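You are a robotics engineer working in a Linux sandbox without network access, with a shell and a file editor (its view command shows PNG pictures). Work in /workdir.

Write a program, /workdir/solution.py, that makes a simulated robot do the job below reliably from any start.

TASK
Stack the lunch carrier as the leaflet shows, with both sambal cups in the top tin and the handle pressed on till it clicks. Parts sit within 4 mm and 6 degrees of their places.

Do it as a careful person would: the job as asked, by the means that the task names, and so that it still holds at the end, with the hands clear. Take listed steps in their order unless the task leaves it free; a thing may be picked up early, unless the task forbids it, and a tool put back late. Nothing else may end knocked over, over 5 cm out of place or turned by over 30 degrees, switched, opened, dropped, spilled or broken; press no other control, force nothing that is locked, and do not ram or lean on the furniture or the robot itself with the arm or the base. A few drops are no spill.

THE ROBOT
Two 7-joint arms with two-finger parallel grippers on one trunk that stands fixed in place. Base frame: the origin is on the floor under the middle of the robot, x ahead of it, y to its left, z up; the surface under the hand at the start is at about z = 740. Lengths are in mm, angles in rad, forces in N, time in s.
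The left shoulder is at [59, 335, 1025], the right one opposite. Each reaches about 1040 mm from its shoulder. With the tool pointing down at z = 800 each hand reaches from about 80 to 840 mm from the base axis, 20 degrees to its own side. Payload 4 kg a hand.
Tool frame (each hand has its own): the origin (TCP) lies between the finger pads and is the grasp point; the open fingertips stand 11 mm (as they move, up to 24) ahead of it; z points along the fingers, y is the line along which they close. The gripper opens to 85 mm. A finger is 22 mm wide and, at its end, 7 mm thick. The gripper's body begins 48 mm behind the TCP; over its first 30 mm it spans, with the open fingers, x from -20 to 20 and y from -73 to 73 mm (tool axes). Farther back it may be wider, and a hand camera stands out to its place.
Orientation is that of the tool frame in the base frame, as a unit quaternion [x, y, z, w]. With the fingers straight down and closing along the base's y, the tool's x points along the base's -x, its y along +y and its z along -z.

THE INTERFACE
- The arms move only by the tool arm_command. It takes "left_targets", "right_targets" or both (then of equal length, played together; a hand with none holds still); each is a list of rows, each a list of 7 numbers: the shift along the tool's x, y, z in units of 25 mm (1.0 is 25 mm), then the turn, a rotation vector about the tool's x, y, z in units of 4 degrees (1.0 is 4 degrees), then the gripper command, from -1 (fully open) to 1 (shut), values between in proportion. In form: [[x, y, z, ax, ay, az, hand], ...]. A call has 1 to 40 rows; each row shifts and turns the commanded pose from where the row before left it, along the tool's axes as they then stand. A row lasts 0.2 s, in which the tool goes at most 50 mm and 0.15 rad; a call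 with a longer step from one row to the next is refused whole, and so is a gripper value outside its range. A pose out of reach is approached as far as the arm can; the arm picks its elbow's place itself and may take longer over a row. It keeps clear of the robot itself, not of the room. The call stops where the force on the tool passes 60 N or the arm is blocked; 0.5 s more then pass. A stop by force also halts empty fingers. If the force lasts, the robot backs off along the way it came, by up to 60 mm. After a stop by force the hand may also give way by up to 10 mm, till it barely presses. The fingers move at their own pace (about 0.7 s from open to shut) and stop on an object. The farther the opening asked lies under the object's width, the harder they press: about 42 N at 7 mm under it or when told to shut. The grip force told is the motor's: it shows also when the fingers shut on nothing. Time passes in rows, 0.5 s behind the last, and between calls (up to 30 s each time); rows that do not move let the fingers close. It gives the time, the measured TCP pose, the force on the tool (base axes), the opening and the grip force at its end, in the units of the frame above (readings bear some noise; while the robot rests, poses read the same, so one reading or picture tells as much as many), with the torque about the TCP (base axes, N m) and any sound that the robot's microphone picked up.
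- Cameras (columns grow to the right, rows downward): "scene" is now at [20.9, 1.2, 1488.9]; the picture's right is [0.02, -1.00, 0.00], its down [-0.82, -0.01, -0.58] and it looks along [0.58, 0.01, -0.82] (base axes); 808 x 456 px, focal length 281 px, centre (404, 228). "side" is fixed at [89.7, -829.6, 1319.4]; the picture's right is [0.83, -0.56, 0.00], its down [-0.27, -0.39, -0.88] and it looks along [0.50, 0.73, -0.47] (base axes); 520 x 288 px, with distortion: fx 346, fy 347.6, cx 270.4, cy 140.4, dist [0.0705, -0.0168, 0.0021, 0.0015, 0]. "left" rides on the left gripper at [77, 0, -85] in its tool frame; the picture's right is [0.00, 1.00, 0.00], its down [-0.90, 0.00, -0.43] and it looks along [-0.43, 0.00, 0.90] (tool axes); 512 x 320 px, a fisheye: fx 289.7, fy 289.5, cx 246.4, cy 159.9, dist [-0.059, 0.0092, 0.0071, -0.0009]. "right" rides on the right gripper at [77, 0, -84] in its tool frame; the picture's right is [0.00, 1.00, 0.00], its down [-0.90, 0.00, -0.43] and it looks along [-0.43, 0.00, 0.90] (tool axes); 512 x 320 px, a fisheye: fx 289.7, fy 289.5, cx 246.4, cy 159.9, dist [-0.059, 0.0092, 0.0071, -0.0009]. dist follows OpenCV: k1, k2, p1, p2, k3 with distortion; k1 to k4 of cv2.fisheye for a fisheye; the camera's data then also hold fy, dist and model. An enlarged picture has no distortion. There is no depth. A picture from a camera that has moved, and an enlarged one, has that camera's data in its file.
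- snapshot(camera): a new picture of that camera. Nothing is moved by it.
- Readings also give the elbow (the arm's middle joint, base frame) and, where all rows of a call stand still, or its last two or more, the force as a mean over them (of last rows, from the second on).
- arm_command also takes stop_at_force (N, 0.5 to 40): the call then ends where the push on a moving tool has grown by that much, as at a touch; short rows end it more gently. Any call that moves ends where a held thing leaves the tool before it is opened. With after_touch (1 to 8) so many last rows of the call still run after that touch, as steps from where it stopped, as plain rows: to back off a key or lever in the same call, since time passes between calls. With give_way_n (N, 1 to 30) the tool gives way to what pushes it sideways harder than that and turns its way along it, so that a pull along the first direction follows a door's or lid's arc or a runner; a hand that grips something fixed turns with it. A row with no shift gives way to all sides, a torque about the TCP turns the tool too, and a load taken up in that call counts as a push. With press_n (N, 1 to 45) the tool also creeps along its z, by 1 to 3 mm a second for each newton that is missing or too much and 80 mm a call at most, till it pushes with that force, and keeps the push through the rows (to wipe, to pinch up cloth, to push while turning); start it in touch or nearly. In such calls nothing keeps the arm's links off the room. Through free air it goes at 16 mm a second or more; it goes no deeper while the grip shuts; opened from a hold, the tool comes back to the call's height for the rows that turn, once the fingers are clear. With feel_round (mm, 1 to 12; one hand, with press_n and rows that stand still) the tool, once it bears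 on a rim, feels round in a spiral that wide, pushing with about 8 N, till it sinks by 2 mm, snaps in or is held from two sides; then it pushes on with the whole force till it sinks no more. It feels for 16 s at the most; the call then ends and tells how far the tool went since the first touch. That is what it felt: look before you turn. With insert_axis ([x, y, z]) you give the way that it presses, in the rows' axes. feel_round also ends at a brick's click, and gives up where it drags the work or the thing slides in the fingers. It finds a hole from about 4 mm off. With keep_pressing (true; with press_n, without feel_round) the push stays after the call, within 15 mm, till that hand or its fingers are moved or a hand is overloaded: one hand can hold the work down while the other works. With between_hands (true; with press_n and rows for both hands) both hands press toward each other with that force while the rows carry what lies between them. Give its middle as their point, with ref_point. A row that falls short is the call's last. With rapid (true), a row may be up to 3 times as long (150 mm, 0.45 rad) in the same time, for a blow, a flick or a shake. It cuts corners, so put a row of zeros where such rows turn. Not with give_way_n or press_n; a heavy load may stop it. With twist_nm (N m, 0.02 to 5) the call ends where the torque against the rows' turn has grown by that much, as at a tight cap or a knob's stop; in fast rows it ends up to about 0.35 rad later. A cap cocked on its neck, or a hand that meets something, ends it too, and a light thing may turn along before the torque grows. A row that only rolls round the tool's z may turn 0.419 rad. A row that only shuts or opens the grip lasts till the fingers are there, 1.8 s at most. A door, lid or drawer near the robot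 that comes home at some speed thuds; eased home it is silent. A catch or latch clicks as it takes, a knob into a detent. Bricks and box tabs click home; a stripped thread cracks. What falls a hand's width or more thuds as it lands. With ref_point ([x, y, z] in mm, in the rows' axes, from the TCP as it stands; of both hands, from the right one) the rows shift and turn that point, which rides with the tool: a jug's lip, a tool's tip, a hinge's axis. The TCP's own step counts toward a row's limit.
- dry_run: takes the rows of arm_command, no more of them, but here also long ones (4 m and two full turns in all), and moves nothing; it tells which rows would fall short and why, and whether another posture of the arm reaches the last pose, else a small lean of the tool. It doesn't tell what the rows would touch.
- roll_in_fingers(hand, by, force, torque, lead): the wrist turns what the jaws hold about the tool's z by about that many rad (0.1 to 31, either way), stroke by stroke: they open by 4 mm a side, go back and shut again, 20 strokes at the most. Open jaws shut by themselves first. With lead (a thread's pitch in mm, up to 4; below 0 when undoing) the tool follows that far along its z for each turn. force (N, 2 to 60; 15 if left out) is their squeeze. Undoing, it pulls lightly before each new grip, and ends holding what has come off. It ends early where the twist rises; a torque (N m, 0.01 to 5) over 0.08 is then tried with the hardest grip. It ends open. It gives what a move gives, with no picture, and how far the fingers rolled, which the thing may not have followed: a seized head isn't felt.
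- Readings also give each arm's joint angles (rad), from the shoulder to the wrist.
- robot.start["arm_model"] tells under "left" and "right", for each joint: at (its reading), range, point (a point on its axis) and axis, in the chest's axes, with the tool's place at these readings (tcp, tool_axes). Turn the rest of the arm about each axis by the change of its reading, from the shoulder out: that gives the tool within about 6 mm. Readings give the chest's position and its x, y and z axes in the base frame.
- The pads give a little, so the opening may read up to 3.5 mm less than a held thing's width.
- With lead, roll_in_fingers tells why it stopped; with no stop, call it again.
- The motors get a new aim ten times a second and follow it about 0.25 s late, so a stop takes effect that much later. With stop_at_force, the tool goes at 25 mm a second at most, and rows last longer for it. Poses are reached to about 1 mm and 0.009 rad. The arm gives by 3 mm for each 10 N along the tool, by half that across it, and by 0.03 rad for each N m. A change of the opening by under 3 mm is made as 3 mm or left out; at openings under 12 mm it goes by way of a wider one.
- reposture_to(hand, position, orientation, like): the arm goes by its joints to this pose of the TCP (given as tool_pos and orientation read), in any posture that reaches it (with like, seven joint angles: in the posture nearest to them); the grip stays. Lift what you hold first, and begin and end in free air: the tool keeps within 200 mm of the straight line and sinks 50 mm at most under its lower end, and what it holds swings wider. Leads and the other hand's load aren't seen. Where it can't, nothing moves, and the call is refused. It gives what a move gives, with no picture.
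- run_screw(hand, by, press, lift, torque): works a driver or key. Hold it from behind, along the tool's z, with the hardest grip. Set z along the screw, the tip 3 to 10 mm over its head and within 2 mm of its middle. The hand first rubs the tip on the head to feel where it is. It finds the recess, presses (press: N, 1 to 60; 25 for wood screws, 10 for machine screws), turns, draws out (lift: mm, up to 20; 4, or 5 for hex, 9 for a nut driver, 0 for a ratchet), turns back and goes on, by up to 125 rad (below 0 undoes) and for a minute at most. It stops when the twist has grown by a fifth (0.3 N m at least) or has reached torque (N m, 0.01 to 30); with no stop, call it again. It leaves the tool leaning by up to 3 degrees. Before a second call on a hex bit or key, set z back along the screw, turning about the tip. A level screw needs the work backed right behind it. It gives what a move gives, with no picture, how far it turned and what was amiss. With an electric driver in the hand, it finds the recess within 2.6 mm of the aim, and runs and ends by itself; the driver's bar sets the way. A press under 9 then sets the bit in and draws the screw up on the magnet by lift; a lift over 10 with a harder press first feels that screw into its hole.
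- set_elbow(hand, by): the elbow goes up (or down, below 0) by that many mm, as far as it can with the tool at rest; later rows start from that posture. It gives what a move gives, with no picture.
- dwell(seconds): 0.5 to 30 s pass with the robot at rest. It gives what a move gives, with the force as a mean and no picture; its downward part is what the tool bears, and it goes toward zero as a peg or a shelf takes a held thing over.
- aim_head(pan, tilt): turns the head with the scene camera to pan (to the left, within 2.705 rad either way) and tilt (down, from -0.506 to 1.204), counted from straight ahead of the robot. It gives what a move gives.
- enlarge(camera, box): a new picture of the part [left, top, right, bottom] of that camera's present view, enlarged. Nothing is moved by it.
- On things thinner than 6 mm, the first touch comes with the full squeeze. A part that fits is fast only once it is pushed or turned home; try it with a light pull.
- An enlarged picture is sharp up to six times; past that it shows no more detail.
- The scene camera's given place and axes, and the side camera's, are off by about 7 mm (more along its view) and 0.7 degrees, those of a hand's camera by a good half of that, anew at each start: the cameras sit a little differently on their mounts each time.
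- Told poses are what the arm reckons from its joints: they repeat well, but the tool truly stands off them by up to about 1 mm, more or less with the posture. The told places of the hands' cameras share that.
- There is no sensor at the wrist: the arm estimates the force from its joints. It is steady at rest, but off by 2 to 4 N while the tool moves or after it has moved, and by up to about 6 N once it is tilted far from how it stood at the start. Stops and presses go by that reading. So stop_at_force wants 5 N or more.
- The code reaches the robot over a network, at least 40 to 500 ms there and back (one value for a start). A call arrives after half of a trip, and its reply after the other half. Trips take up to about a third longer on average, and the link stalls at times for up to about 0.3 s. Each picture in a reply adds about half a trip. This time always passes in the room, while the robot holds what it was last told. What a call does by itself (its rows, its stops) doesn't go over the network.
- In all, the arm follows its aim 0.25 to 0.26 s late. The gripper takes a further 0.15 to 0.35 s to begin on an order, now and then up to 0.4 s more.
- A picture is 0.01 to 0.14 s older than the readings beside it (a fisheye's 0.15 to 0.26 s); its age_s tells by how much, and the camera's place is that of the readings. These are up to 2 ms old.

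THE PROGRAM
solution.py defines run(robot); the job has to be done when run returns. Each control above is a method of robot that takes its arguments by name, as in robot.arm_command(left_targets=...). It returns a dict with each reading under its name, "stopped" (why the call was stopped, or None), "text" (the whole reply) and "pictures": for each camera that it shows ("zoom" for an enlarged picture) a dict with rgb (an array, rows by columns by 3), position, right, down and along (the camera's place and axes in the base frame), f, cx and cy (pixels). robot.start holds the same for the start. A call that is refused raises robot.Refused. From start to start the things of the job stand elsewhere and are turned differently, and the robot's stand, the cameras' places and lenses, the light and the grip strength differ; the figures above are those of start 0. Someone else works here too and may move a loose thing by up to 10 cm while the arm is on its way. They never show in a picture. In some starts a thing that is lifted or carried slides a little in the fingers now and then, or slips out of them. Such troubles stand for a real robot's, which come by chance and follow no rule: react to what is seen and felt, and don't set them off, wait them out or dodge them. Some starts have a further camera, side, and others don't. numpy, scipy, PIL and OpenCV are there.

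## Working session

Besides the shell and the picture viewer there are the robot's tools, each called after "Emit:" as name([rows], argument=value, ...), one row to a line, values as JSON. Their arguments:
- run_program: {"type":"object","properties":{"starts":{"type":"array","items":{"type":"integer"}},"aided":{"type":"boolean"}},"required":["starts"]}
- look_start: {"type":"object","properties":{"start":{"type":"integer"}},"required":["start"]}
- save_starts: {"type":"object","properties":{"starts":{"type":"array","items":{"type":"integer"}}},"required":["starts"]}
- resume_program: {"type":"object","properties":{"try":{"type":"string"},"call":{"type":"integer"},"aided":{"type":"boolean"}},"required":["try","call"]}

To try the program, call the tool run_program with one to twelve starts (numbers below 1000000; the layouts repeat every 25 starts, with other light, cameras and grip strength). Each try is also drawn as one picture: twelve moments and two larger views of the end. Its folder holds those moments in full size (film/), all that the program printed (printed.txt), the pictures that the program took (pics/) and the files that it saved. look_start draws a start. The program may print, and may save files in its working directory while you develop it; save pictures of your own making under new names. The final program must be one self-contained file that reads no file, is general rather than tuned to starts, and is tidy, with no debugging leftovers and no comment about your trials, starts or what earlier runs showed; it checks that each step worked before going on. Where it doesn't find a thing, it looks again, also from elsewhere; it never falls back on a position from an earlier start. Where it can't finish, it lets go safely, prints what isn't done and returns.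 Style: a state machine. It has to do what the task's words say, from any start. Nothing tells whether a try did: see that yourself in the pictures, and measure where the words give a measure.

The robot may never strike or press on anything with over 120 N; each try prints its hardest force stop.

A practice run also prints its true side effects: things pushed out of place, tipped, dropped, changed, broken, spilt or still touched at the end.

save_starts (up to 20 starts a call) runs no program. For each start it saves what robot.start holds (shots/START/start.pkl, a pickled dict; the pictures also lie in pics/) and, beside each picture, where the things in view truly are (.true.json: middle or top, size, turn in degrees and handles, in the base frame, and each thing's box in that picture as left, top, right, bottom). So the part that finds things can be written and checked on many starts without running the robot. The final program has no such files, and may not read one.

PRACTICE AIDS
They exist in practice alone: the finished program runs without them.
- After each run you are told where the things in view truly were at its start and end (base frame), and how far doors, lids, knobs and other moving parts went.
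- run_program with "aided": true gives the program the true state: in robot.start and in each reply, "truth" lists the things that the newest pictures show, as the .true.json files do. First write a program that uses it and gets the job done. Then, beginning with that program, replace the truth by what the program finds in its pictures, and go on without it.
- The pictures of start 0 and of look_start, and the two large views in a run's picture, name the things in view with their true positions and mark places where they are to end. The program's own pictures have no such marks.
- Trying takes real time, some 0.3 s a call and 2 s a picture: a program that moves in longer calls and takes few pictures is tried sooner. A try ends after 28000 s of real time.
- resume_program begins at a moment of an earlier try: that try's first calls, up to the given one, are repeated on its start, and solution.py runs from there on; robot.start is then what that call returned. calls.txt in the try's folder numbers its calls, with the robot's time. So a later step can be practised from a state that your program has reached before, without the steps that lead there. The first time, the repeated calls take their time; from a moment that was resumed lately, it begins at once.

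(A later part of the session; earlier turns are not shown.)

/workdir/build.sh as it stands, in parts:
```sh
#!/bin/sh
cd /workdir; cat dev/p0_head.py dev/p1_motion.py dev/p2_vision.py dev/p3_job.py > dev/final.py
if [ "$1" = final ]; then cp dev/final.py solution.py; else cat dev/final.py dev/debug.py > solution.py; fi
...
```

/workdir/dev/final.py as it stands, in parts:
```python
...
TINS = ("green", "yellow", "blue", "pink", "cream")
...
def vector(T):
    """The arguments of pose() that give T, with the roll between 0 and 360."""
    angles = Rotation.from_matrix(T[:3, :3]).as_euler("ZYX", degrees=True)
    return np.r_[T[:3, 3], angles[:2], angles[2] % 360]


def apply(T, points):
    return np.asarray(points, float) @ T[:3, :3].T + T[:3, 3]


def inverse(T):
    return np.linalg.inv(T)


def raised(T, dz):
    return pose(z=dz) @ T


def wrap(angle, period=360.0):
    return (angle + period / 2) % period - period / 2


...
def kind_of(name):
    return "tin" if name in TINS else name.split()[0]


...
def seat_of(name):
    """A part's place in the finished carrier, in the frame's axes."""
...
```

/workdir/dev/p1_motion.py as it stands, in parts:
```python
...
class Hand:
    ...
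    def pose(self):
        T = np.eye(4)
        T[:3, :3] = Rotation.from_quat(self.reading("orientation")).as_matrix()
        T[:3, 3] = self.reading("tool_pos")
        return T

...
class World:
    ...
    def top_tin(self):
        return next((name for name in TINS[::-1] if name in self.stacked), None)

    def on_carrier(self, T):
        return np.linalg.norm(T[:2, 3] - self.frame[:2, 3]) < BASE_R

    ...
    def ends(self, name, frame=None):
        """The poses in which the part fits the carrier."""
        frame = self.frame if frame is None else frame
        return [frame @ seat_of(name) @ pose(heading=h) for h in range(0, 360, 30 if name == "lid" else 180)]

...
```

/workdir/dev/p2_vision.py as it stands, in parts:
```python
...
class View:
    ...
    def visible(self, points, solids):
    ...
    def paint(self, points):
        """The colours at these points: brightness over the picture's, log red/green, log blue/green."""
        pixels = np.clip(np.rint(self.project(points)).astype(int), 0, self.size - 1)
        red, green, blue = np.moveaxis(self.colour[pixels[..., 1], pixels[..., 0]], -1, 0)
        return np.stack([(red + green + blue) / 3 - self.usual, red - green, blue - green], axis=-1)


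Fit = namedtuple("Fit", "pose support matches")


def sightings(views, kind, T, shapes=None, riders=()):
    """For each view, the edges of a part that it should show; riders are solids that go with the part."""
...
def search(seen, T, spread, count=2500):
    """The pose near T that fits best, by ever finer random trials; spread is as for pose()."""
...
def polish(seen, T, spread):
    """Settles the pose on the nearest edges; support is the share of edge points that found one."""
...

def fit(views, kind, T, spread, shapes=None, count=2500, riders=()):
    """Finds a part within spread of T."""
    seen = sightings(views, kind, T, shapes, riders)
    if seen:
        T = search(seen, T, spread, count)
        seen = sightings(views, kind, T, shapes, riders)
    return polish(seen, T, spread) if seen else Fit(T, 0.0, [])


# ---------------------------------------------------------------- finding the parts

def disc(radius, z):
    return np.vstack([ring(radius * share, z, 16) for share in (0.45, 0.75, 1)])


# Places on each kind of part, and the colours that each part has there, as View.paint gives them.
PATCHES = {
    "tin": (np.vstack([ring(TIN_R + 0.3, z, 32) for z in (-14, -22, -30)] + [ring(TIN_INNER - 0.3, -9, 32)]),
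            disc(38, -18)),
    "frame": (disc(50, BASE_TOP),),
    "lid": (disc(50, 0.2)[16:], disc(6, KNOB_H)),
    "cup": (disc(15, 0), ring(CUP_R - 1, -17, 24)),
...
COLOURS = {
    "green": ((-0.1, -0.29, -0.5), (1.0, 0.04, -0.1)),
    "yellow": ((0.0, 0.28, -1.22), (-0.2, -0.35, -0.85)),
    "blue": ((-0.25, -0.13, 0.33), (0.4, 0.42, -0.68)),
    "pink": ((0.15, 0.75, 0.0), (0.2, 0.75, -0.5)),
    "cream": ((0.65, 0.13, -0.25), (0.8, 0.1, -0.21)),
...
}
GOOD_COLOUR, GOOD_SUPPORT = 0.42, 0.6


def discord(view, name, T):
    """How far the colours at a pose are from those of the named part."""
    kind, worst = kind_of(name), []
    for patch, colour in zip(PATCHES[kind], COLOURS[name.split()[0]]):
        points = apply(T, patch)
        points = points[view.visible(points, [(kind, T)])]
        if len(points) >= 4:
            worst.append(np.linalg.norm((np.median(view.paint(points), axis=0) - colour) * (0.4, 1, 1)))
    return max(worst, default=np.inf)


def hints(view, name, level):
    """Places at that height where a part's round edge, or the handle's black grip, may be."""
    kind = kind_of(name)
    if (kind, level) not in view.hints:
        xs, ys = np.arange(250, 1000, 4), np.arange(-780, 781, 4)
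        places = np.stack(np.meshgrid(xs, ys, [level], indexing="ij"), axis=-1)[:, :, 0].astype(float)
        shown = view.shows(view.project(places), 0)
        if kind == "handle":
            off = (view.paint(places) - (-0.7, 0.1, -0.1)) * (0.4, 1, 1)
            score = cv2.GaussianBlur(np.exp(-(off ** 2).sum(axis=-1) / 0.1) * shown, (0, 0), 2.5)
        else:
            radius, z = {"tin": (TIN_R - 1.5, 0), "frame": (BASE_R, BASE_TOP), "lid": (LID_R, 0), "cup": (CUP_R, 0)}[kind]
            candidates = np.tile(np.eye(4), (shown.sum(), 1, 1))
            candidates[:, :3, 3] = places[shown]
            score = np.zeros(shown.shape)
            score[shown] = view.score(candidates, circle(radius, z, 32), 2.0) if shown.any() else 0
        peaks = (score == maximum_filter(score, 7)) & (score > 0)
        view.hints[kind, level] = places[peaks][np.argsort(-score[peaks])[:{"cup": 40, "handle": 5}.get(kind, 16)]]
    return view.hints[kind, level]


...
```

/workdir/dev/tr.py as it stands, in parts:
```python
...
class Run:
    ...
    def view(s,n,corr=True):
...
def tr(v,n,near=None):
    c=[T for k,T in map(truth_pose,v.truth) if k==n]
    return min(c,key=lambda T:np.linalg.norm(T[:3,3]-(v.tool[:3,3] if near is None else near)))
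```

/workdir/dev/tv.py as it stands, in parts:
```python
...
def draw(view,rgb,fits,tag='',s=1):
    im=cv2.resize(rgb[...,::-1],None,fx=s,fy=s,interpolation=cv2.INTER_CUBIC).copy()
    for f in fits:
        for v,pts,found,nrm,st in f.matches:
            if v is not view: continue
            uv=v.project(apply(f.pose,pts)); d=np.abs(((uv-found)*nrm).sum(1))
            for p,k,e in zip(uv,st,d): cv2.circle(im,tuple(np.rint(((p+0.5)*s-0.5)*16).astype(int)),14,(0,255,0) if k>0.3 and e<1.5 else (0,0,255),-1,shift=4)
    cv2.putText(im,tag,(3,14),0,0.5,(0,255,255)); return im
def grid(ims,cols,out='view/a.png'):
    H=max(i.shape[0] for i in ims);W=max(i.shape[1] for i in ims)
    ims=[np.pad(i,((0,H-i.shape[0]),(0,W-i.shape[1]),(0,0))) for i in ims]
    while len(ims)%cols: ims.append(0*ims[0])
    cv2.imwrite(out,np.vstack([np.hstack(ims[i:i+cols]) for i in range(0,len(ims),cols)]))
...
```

View /workdir/view/a.png

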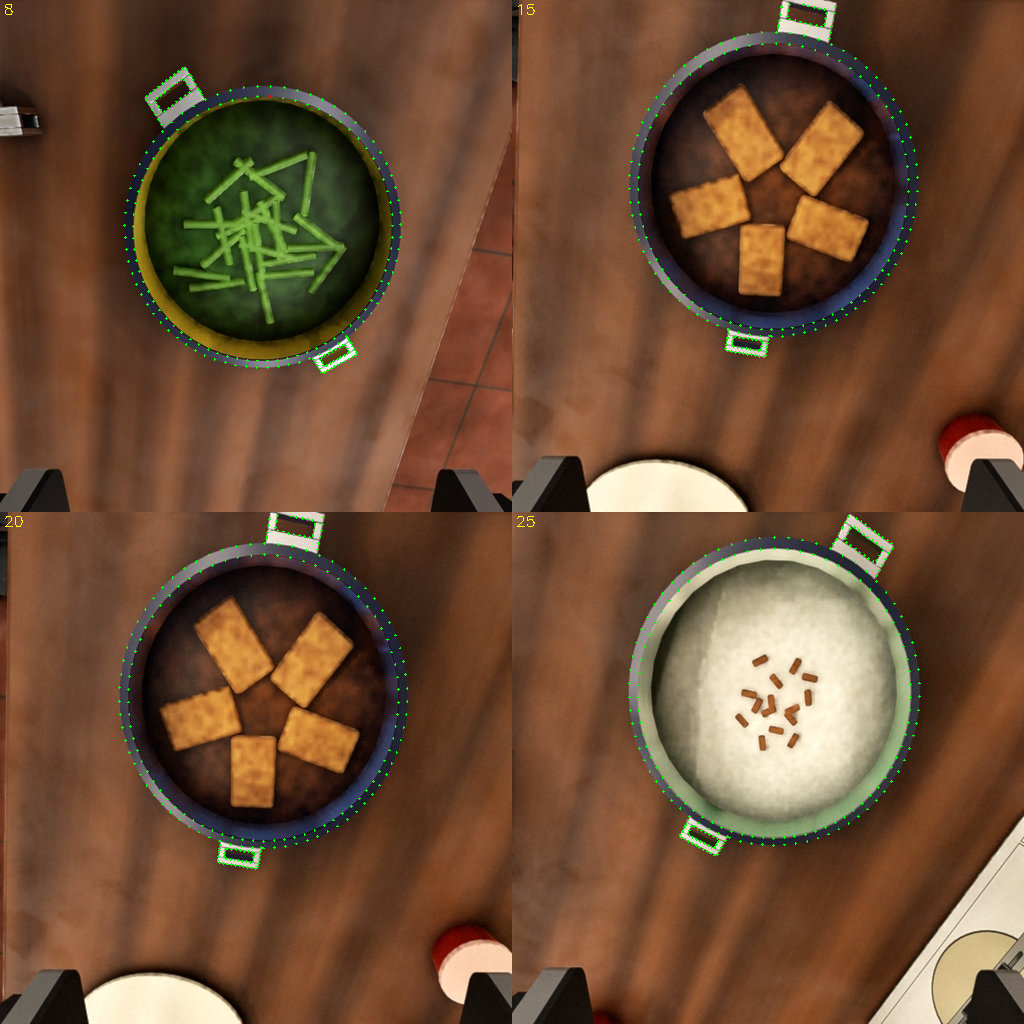

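```bash
cd /workdir && cp -r dev dev_ctx2 && python3 - <<'E'
s=open('dev/p2_vision.py').read()
old=s[s.index('def fit(views'):s.index('# ---------------------------------------------------------------- finding the parts')]
new='''def fit(views, kind, T, spread, shapes=None, count=2500, riders=()):
    """Finds a part within spread of T. Rings within rings mislead a search over heights, so it goes in layers."""
    best = Fit(T, 0.0, [])
    layer = np.minimum(spread, (np.inf, np.inf, 5, np.inf, np.inf, np.inf))
    for dz in sorted(7 * np.arange(-(spread[2] // 7), spread[2] // 7 + 1), key=abs):
        start = T @ pose(z=dz)
        seen = sightings(views, kind, start, shapes, riders)
        if seen:
            start = search(seen, start, layer, count)
            seen = sightings(views, kind, start, shapes, riders)
        if seen:
            best = max(best, polish(seen, start, layer), key=lambda found: found.support)
        if best.support > SURE_SUPPORT:
            break
    return best


'''
s=s.replace(old,new)
s=s.replace('GOOD_COLOUR, GOOD_SUPPORT = 0.42, 0.6\n','GOOD_COLOUR = 0.42\n')
s=s.replace('''Fit = namedtuple("Fit", "pose support matches")
''','''Fit = namedtuple("Fit", "pose support matches")
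GOOD_SUPPORT, SURE_SUPPORT = 0.6, 0.85
''')
open('dev/p2_vision.py','w').write(s)
E
cat > dev/t3.py <<'E'
exec(open('dev/tr.py').read())
R=Run('runs/010_start21')
rng=np.random.default_rng(1)
ims=[]
def solids(names): return [('frame',np.eye(4))]+[(kind_of(n),seat_of(n)) for n in names]
for n,names in ((32,[]),(62,['green']),(99,['yellow']),(128,['blue']),(157,['pink']),(162,['pink']),(167,['pink']),(210,['cream']),(233,['cream']),(253,['cream'])):
    v=R.view(n); F=tr(v,'frame'); F[2,3]=740; top=(names or ['frame'])[0]; at=seat_of(top) if names else np.eye(4)
    print(n,top,end=': ')
    for k in range(3):
        G=F@pose(*rng.uniform(-4,4,2),0,rng.uniform(-2.5,2.5))
        f=fit([v],kind_of(top),G@at,(5,5,0,3,0,0),riders=[(k,inverse(at)@T) for k,T in solids(names)])
        g=fit([v],'frame',f.pose@inverse(at),(3,3,0,2.5,0,0),['tips'],riders=solids(names))
        print(f"{f.support:.2f} {wrap(vector(inverse(F@at)@f.pose))[[0,1,3]].round(1)} {g.support:.2f} {wrap(vector(inverse(F)@g.pose))[[0,1,3]].round(1)}",end=' | ')
    h=fit([v],'frame',F@pose(heading=30),(3,3,0,12,0,0),['tips'],riders=solids(names)); print('wrong',round(h.support,2))
    if n in(32,128,157,162,210,253): ims.append(draw(v,v.rgb,[f,g],str(n)))
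grid(ims,3)
E
python3 dev/t3.py
```

```text
32 frame: 0.83 [-1.3  1.  -0.6] 0.71 [-0.4  0.9 -0.6] | 0.83 [-1.3  1.  -0.6] 0.71 [-0.4  0.9 -0.6] | 0.84 [-1.3  1.  -0.6] 0.70 [-0.4  0.9 -0.6] | wrong 0.22
62 green: 1.00 [-0.8  0.4 -1. ] 0.84 [-0.3 -0.3 -0.8] | 1.00 [-0.8  0.4 -1. ] 0.83 [-0.3 -0.3 -0.8] | 1.00 [-0.8  0.4 -1. ] 0.83 [-0.3 -0.3 -0.8] | wrong 0.21
99 yellow: 0.95 [-1.6  1.5 -0.6] 0.71 [-0.5  0.4 -0.4] | 0.95 [-1.6  1.5 -0.6] 0.71 [-0.5  0.4 -0.4] | 0.95 [-1.6  1.5 -0.6] 0.71 [-0.5  0.4 -0.4] | wrong 0.21
128 blue: 0.95 [-2.3  0.  -0.8] 0.77 [-1.1 -0.6 -0.5] | 0.95 [-2.3  0.  -0.8] 0.77 [-1.1 -0.6 -0.5] | 0.95 [-2.3  0.  -0.8] 0.75 [-1.1 -0.6 -0.5] | wrong 0.0
157 pink: 0.96 [-2.   1.5 -0.4] 0.69 [ 0.1  0.1 -0.2] | 0.96 [-2.   1.5 -0.4] 0.69 [ 0.1  0.1 -0.2] | 0.96 [-2.   1.5 -0.4] 0.69 [ 0.1  0.1 -0.2] | wrong 0.21
162 pink: 0.94 [-2.   1.9 -0.4] 0.74 [-0.3  0.5 -0.4] | 0.93 [-2.   1.9 -0.4] 0.74 [-0.3  0.5 -0.4] | 0.93 [-2.   1.9 -0.4] 0.74 [-0.3  0.5 -0.4] | wrong 0.19
167 pink: 0.94 [-1.9  1.8 -0.4] 0.66 [-0.3  0.5 -0.4] | 0.94 [-1.9  1.8 -0.4] 0.66 [ 0.2  0.5 -0.5] | 0.94 [-1.9  1.8 -0.4] 0.67 [-0.3  0.5 -0.4] | wrong 0.19
210 cream: 0.95 [-1.1  2.7 -0.5] 0.84 [-1.2  1.6 -0.5] | 0.95 [-1.1  2.7 -0.5] 0.84 [-1.2  1.6 -0.5] | 0.95 [-1.1  2.7 -0.5] 0.84 [-1.2  1.6 -0.5] | wrong 0.06
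233 cream: 0.93 [-1.   0.7 -0.7] 0.80 [-0.9 -0.5 -0.6] | 0.93 [-1.   0.7 -0.7] 0.80 [-0.9 -0.5 -0.6] | 0.93 [-1.   0.7 -0.7] 0.79 [-1.  -0.5 -0.6] | wrong 0.07
253 cream: 0.90 [-0.5  1.7 -0.5] 0.81 [-0.4  0.4 -0.5] | 0.90 [-0.5  1.7 -0.5] 0.80 [-0.4  0.4 -0.5] | 0.90 [-0.5  1.7 -0.5] 0.80 [-0.4  0.4 -0.5] | wrong 0.08
```

View /workdir/view/a.png

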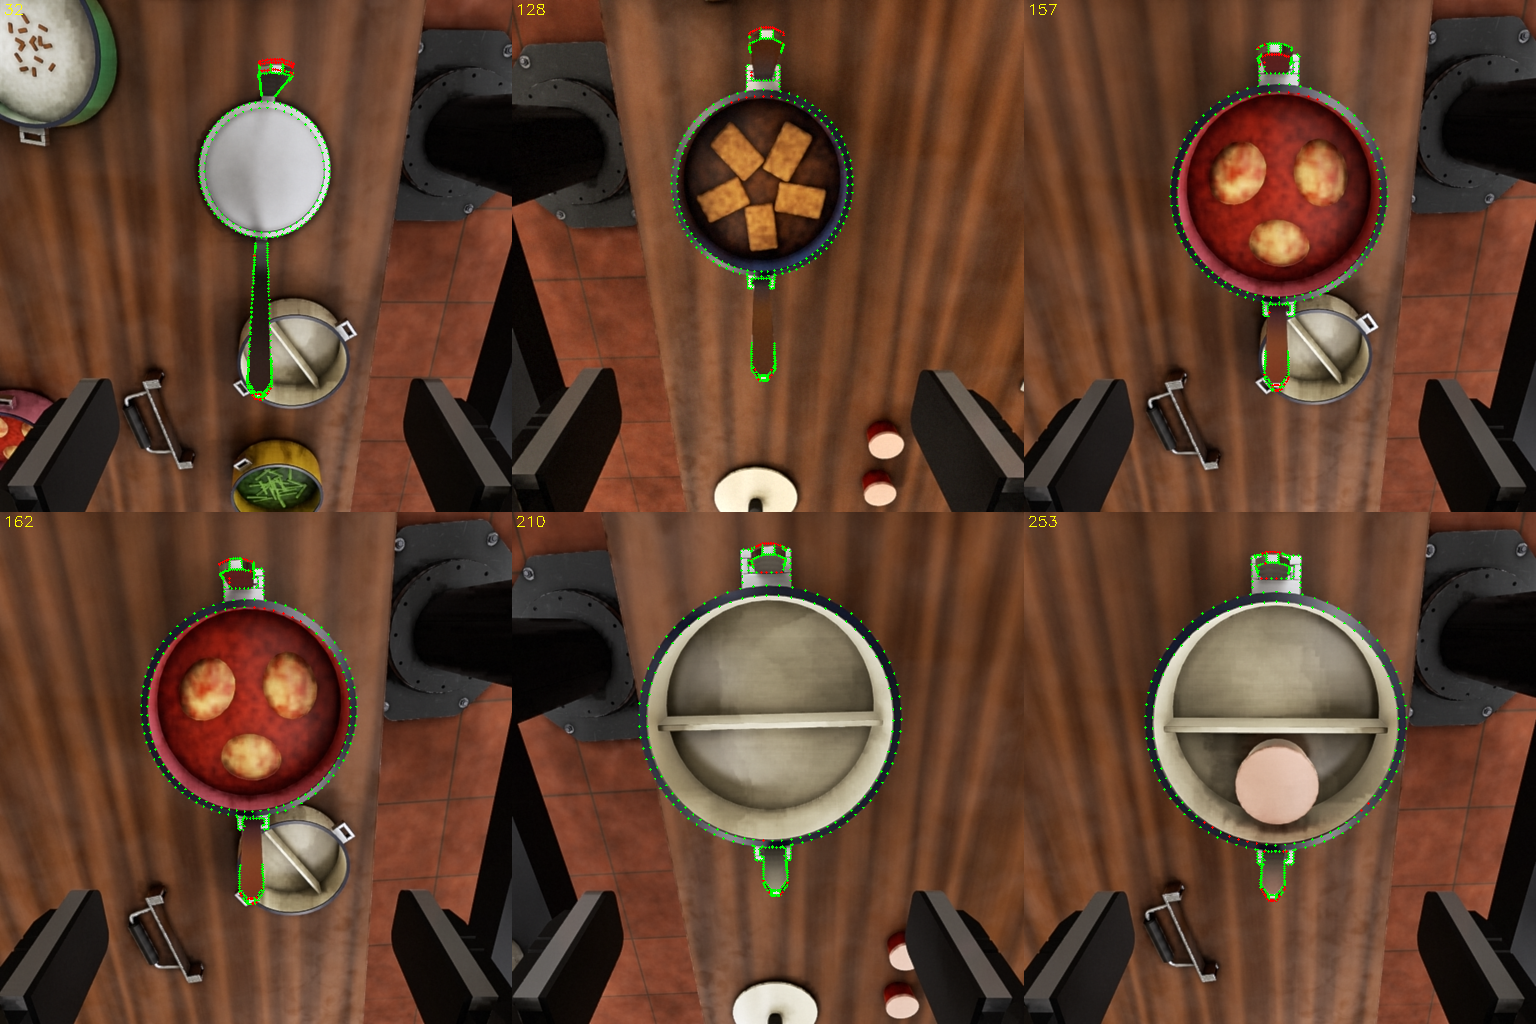

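```bash
cd /workdir && python3 - <<'E'
def sub(s,a,b,new):
    i=s.index(a); j=s.index(b,i); return s[:i]+new+s[j:]
def rep(s,a,b):
    assert s.count(a)==1,(s.count(a),a); return s.replace(a,b)

s=open('dev/p1_motion.py').read()
s=rep(s,'''    def on_carrier(self, T):''','''    def top(self):
        """The uppermost round part of the carrier, and its pose in the frame's axes."""
        name = "lid" if "lid" in self.stacked else self.top_tin() or "frame"
        return name, self.stacked.get(name, np.eye(4))

    def place(self, name):
        """Where a part belongs, in the frame's axes: the cups and the lid go with the top tin."""
        if kind_of(name) in ("cup", "lid") and TINS[-1] in self.stacked:
            return self.stacked[TINS[-1]] @ inverse(seat_of(TINS[-1])) @ seat_of(name)
        return seat_of(name)

    def solids(self, origin):
        """The frame, the top tin and what lies in or on it, with the frame at that pose."""
        names = [name for name in self.stacked if name not in TINS or name == self.top_tin()]
        return [("frame", origin)] + [(kind_of(name), origin @ self.stacked[name]) for name in names]

    def on_carrier(self, T):''')
s=rep(s,"[frame @ seat_of(name) @ pose(heading=h)","[frame @ self.place(name) @ pose(heading=h)")
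open('dev/p1_motion.py','w').write(s)

s=open('dev/p2_vision.py').read()
s=sub(s,'def discord(','def hints(','''def discord(view, name, T, close=False):
    """How far the colours at a pose are from the named part's. A close picture tells only contrasts of brightness."""
    kind, offs = kind_of(name), []
    for patch, colour in zip(PATCHES[kind], COLOURS[name.split()[0]]):
        points = apply(T, patch)
        points = points[view.visible(points, [(kind, T)])]
        if len(points) >= 4:
            offs.append(np.median(view.paint(points), axis=0) - colour)
    if not offs:
        return np.inf
    offs = np.array(offs)
    if close:
        offs[:, 0] = np.ptp(offs[:, 0])
    return np.linalg.norm(offs * (0.4, 1, 1), axis=1).max()


''')
open('dev/p2_vision.py','w').write(s)
E
cat > dev/t4.py <<'E'
exec(open('dev/tr.py').read())
R=Run('runs/010_start21')
for n,k in ((37,'green'),(39,'green'),(62,'green'),(67,'yellow'),(76,'yellow'),(99,'yellow'),(104,'blue'),(106,'blue'),(128,'blue'),(133,'pink'),(135,'pink'),(157,'pink'),(172,'cream'),(174,'cream'),(210,'cream'),(215,'cup'),(217,'cup'),(233,'cup'),(253,'cup')):
    v=R.view(n); T=tr(v,k,None if n<250 else np.array([462,0,940])); print(n,k,round(discord(v,k,T),2),round(discord(v,k,T,True),2),[round(discord(v,o,T,True),2) for o in TINS if o!=k and k!='cup'])
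v=R.view(210); T=raised(tr(v,'cream'),2); print('lid?',discord(v,'lid',T),discord(v,'lid',T,True))
v=R.view(253); T=raised(tr(v,'cream'),2); print('lid?',discord(v,'lid',T),discord(v,'lid',T,True))
for n in(128,233): v=R.view(n); T=tr(v,'lid'); print('lid',discord(v,'lid',T),discord(v,'lid',T,True))
E
python3 dev/t4.py
```

```text
37 green 0.47 0.47 [np.float64(1.04), np.float64(0.67), np.float64(0.84), np.float64(0.18)]
39 green 0.28 0.28 [np.float64(0.92), np.float64(0.81), np.float64(0.97), np.float64(0.39)]
62 green 0.55 0.54 [np.float64(1.11), np.float64(0.67), np.float64(0.8), np.float64(0.17)]
67 yellow 0.15 0.17 [np.float64(0.96), np.float64(1.62), np.float64(1.39), np.float64(1.0)]
76 yellow 0.16 0.11 [np.float64(1.03), np.float64(1.59), np.float64(1.24), np.float64(0.94)]
99 yellow 0.46 0.47 [np.float64(0.85), np.float64(1.21), np.float64(1.12), np.float64(0.68)]
104 blue 0.26 0.25 [np.float64(0.87), np.float64(1.5), np.float64(0.72), np.float64(0.63)]
106 blue 0.33 0.3 [np.float64(0.85), np.float64(1.44), np.float64(0.68), np.float64(0.64)]
128 blue 0.29 0.29 [np.float64(0.83), np.float64(1.45), np.float64(0.69), np.float64(0.58)]
133 pink 0.17 0.16 [np.float64(1.2), np.float64(1.4), np.float64(0.84), np.float64(0.75)]
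135 pink 0.19 0.16 [np.float64(1.19), np.float64(1.33), np.float64(0.87), np.float64(0.65)]
157 pink 0.18 0.18 [np.float64(1.38), np.float64(1.4), np.float64(1.12), np.float64(0.84)]
172 cream 0.13 0.14 [np.float64(0.65), np.float64(1.1), np.float64(0.68), np.float64(0.77)]
174 cream 0.07 0.04 [np.float64(0.63), np.float64(1.0), np.float64(0.66), np.float64(0.73)]
210 cream 0.18 0.21 [np.float64(0.71), np.float64(1.13), np.float64(0.69), np.float64(0.75)]
215 cup 0.51 0.51 []
217 cup 0.12 0.11 []
233 cup 0.09 0.09 []
253 cup 0.98 0.98 []
lid? 0.6094095332682079 0.8409443730405444
lid? 0.6846455649054883 0.8691904595721363
lid 0.08111055931694619 0.036117641149748886
lid 0.05680865400460635 0.03395635017789637
```

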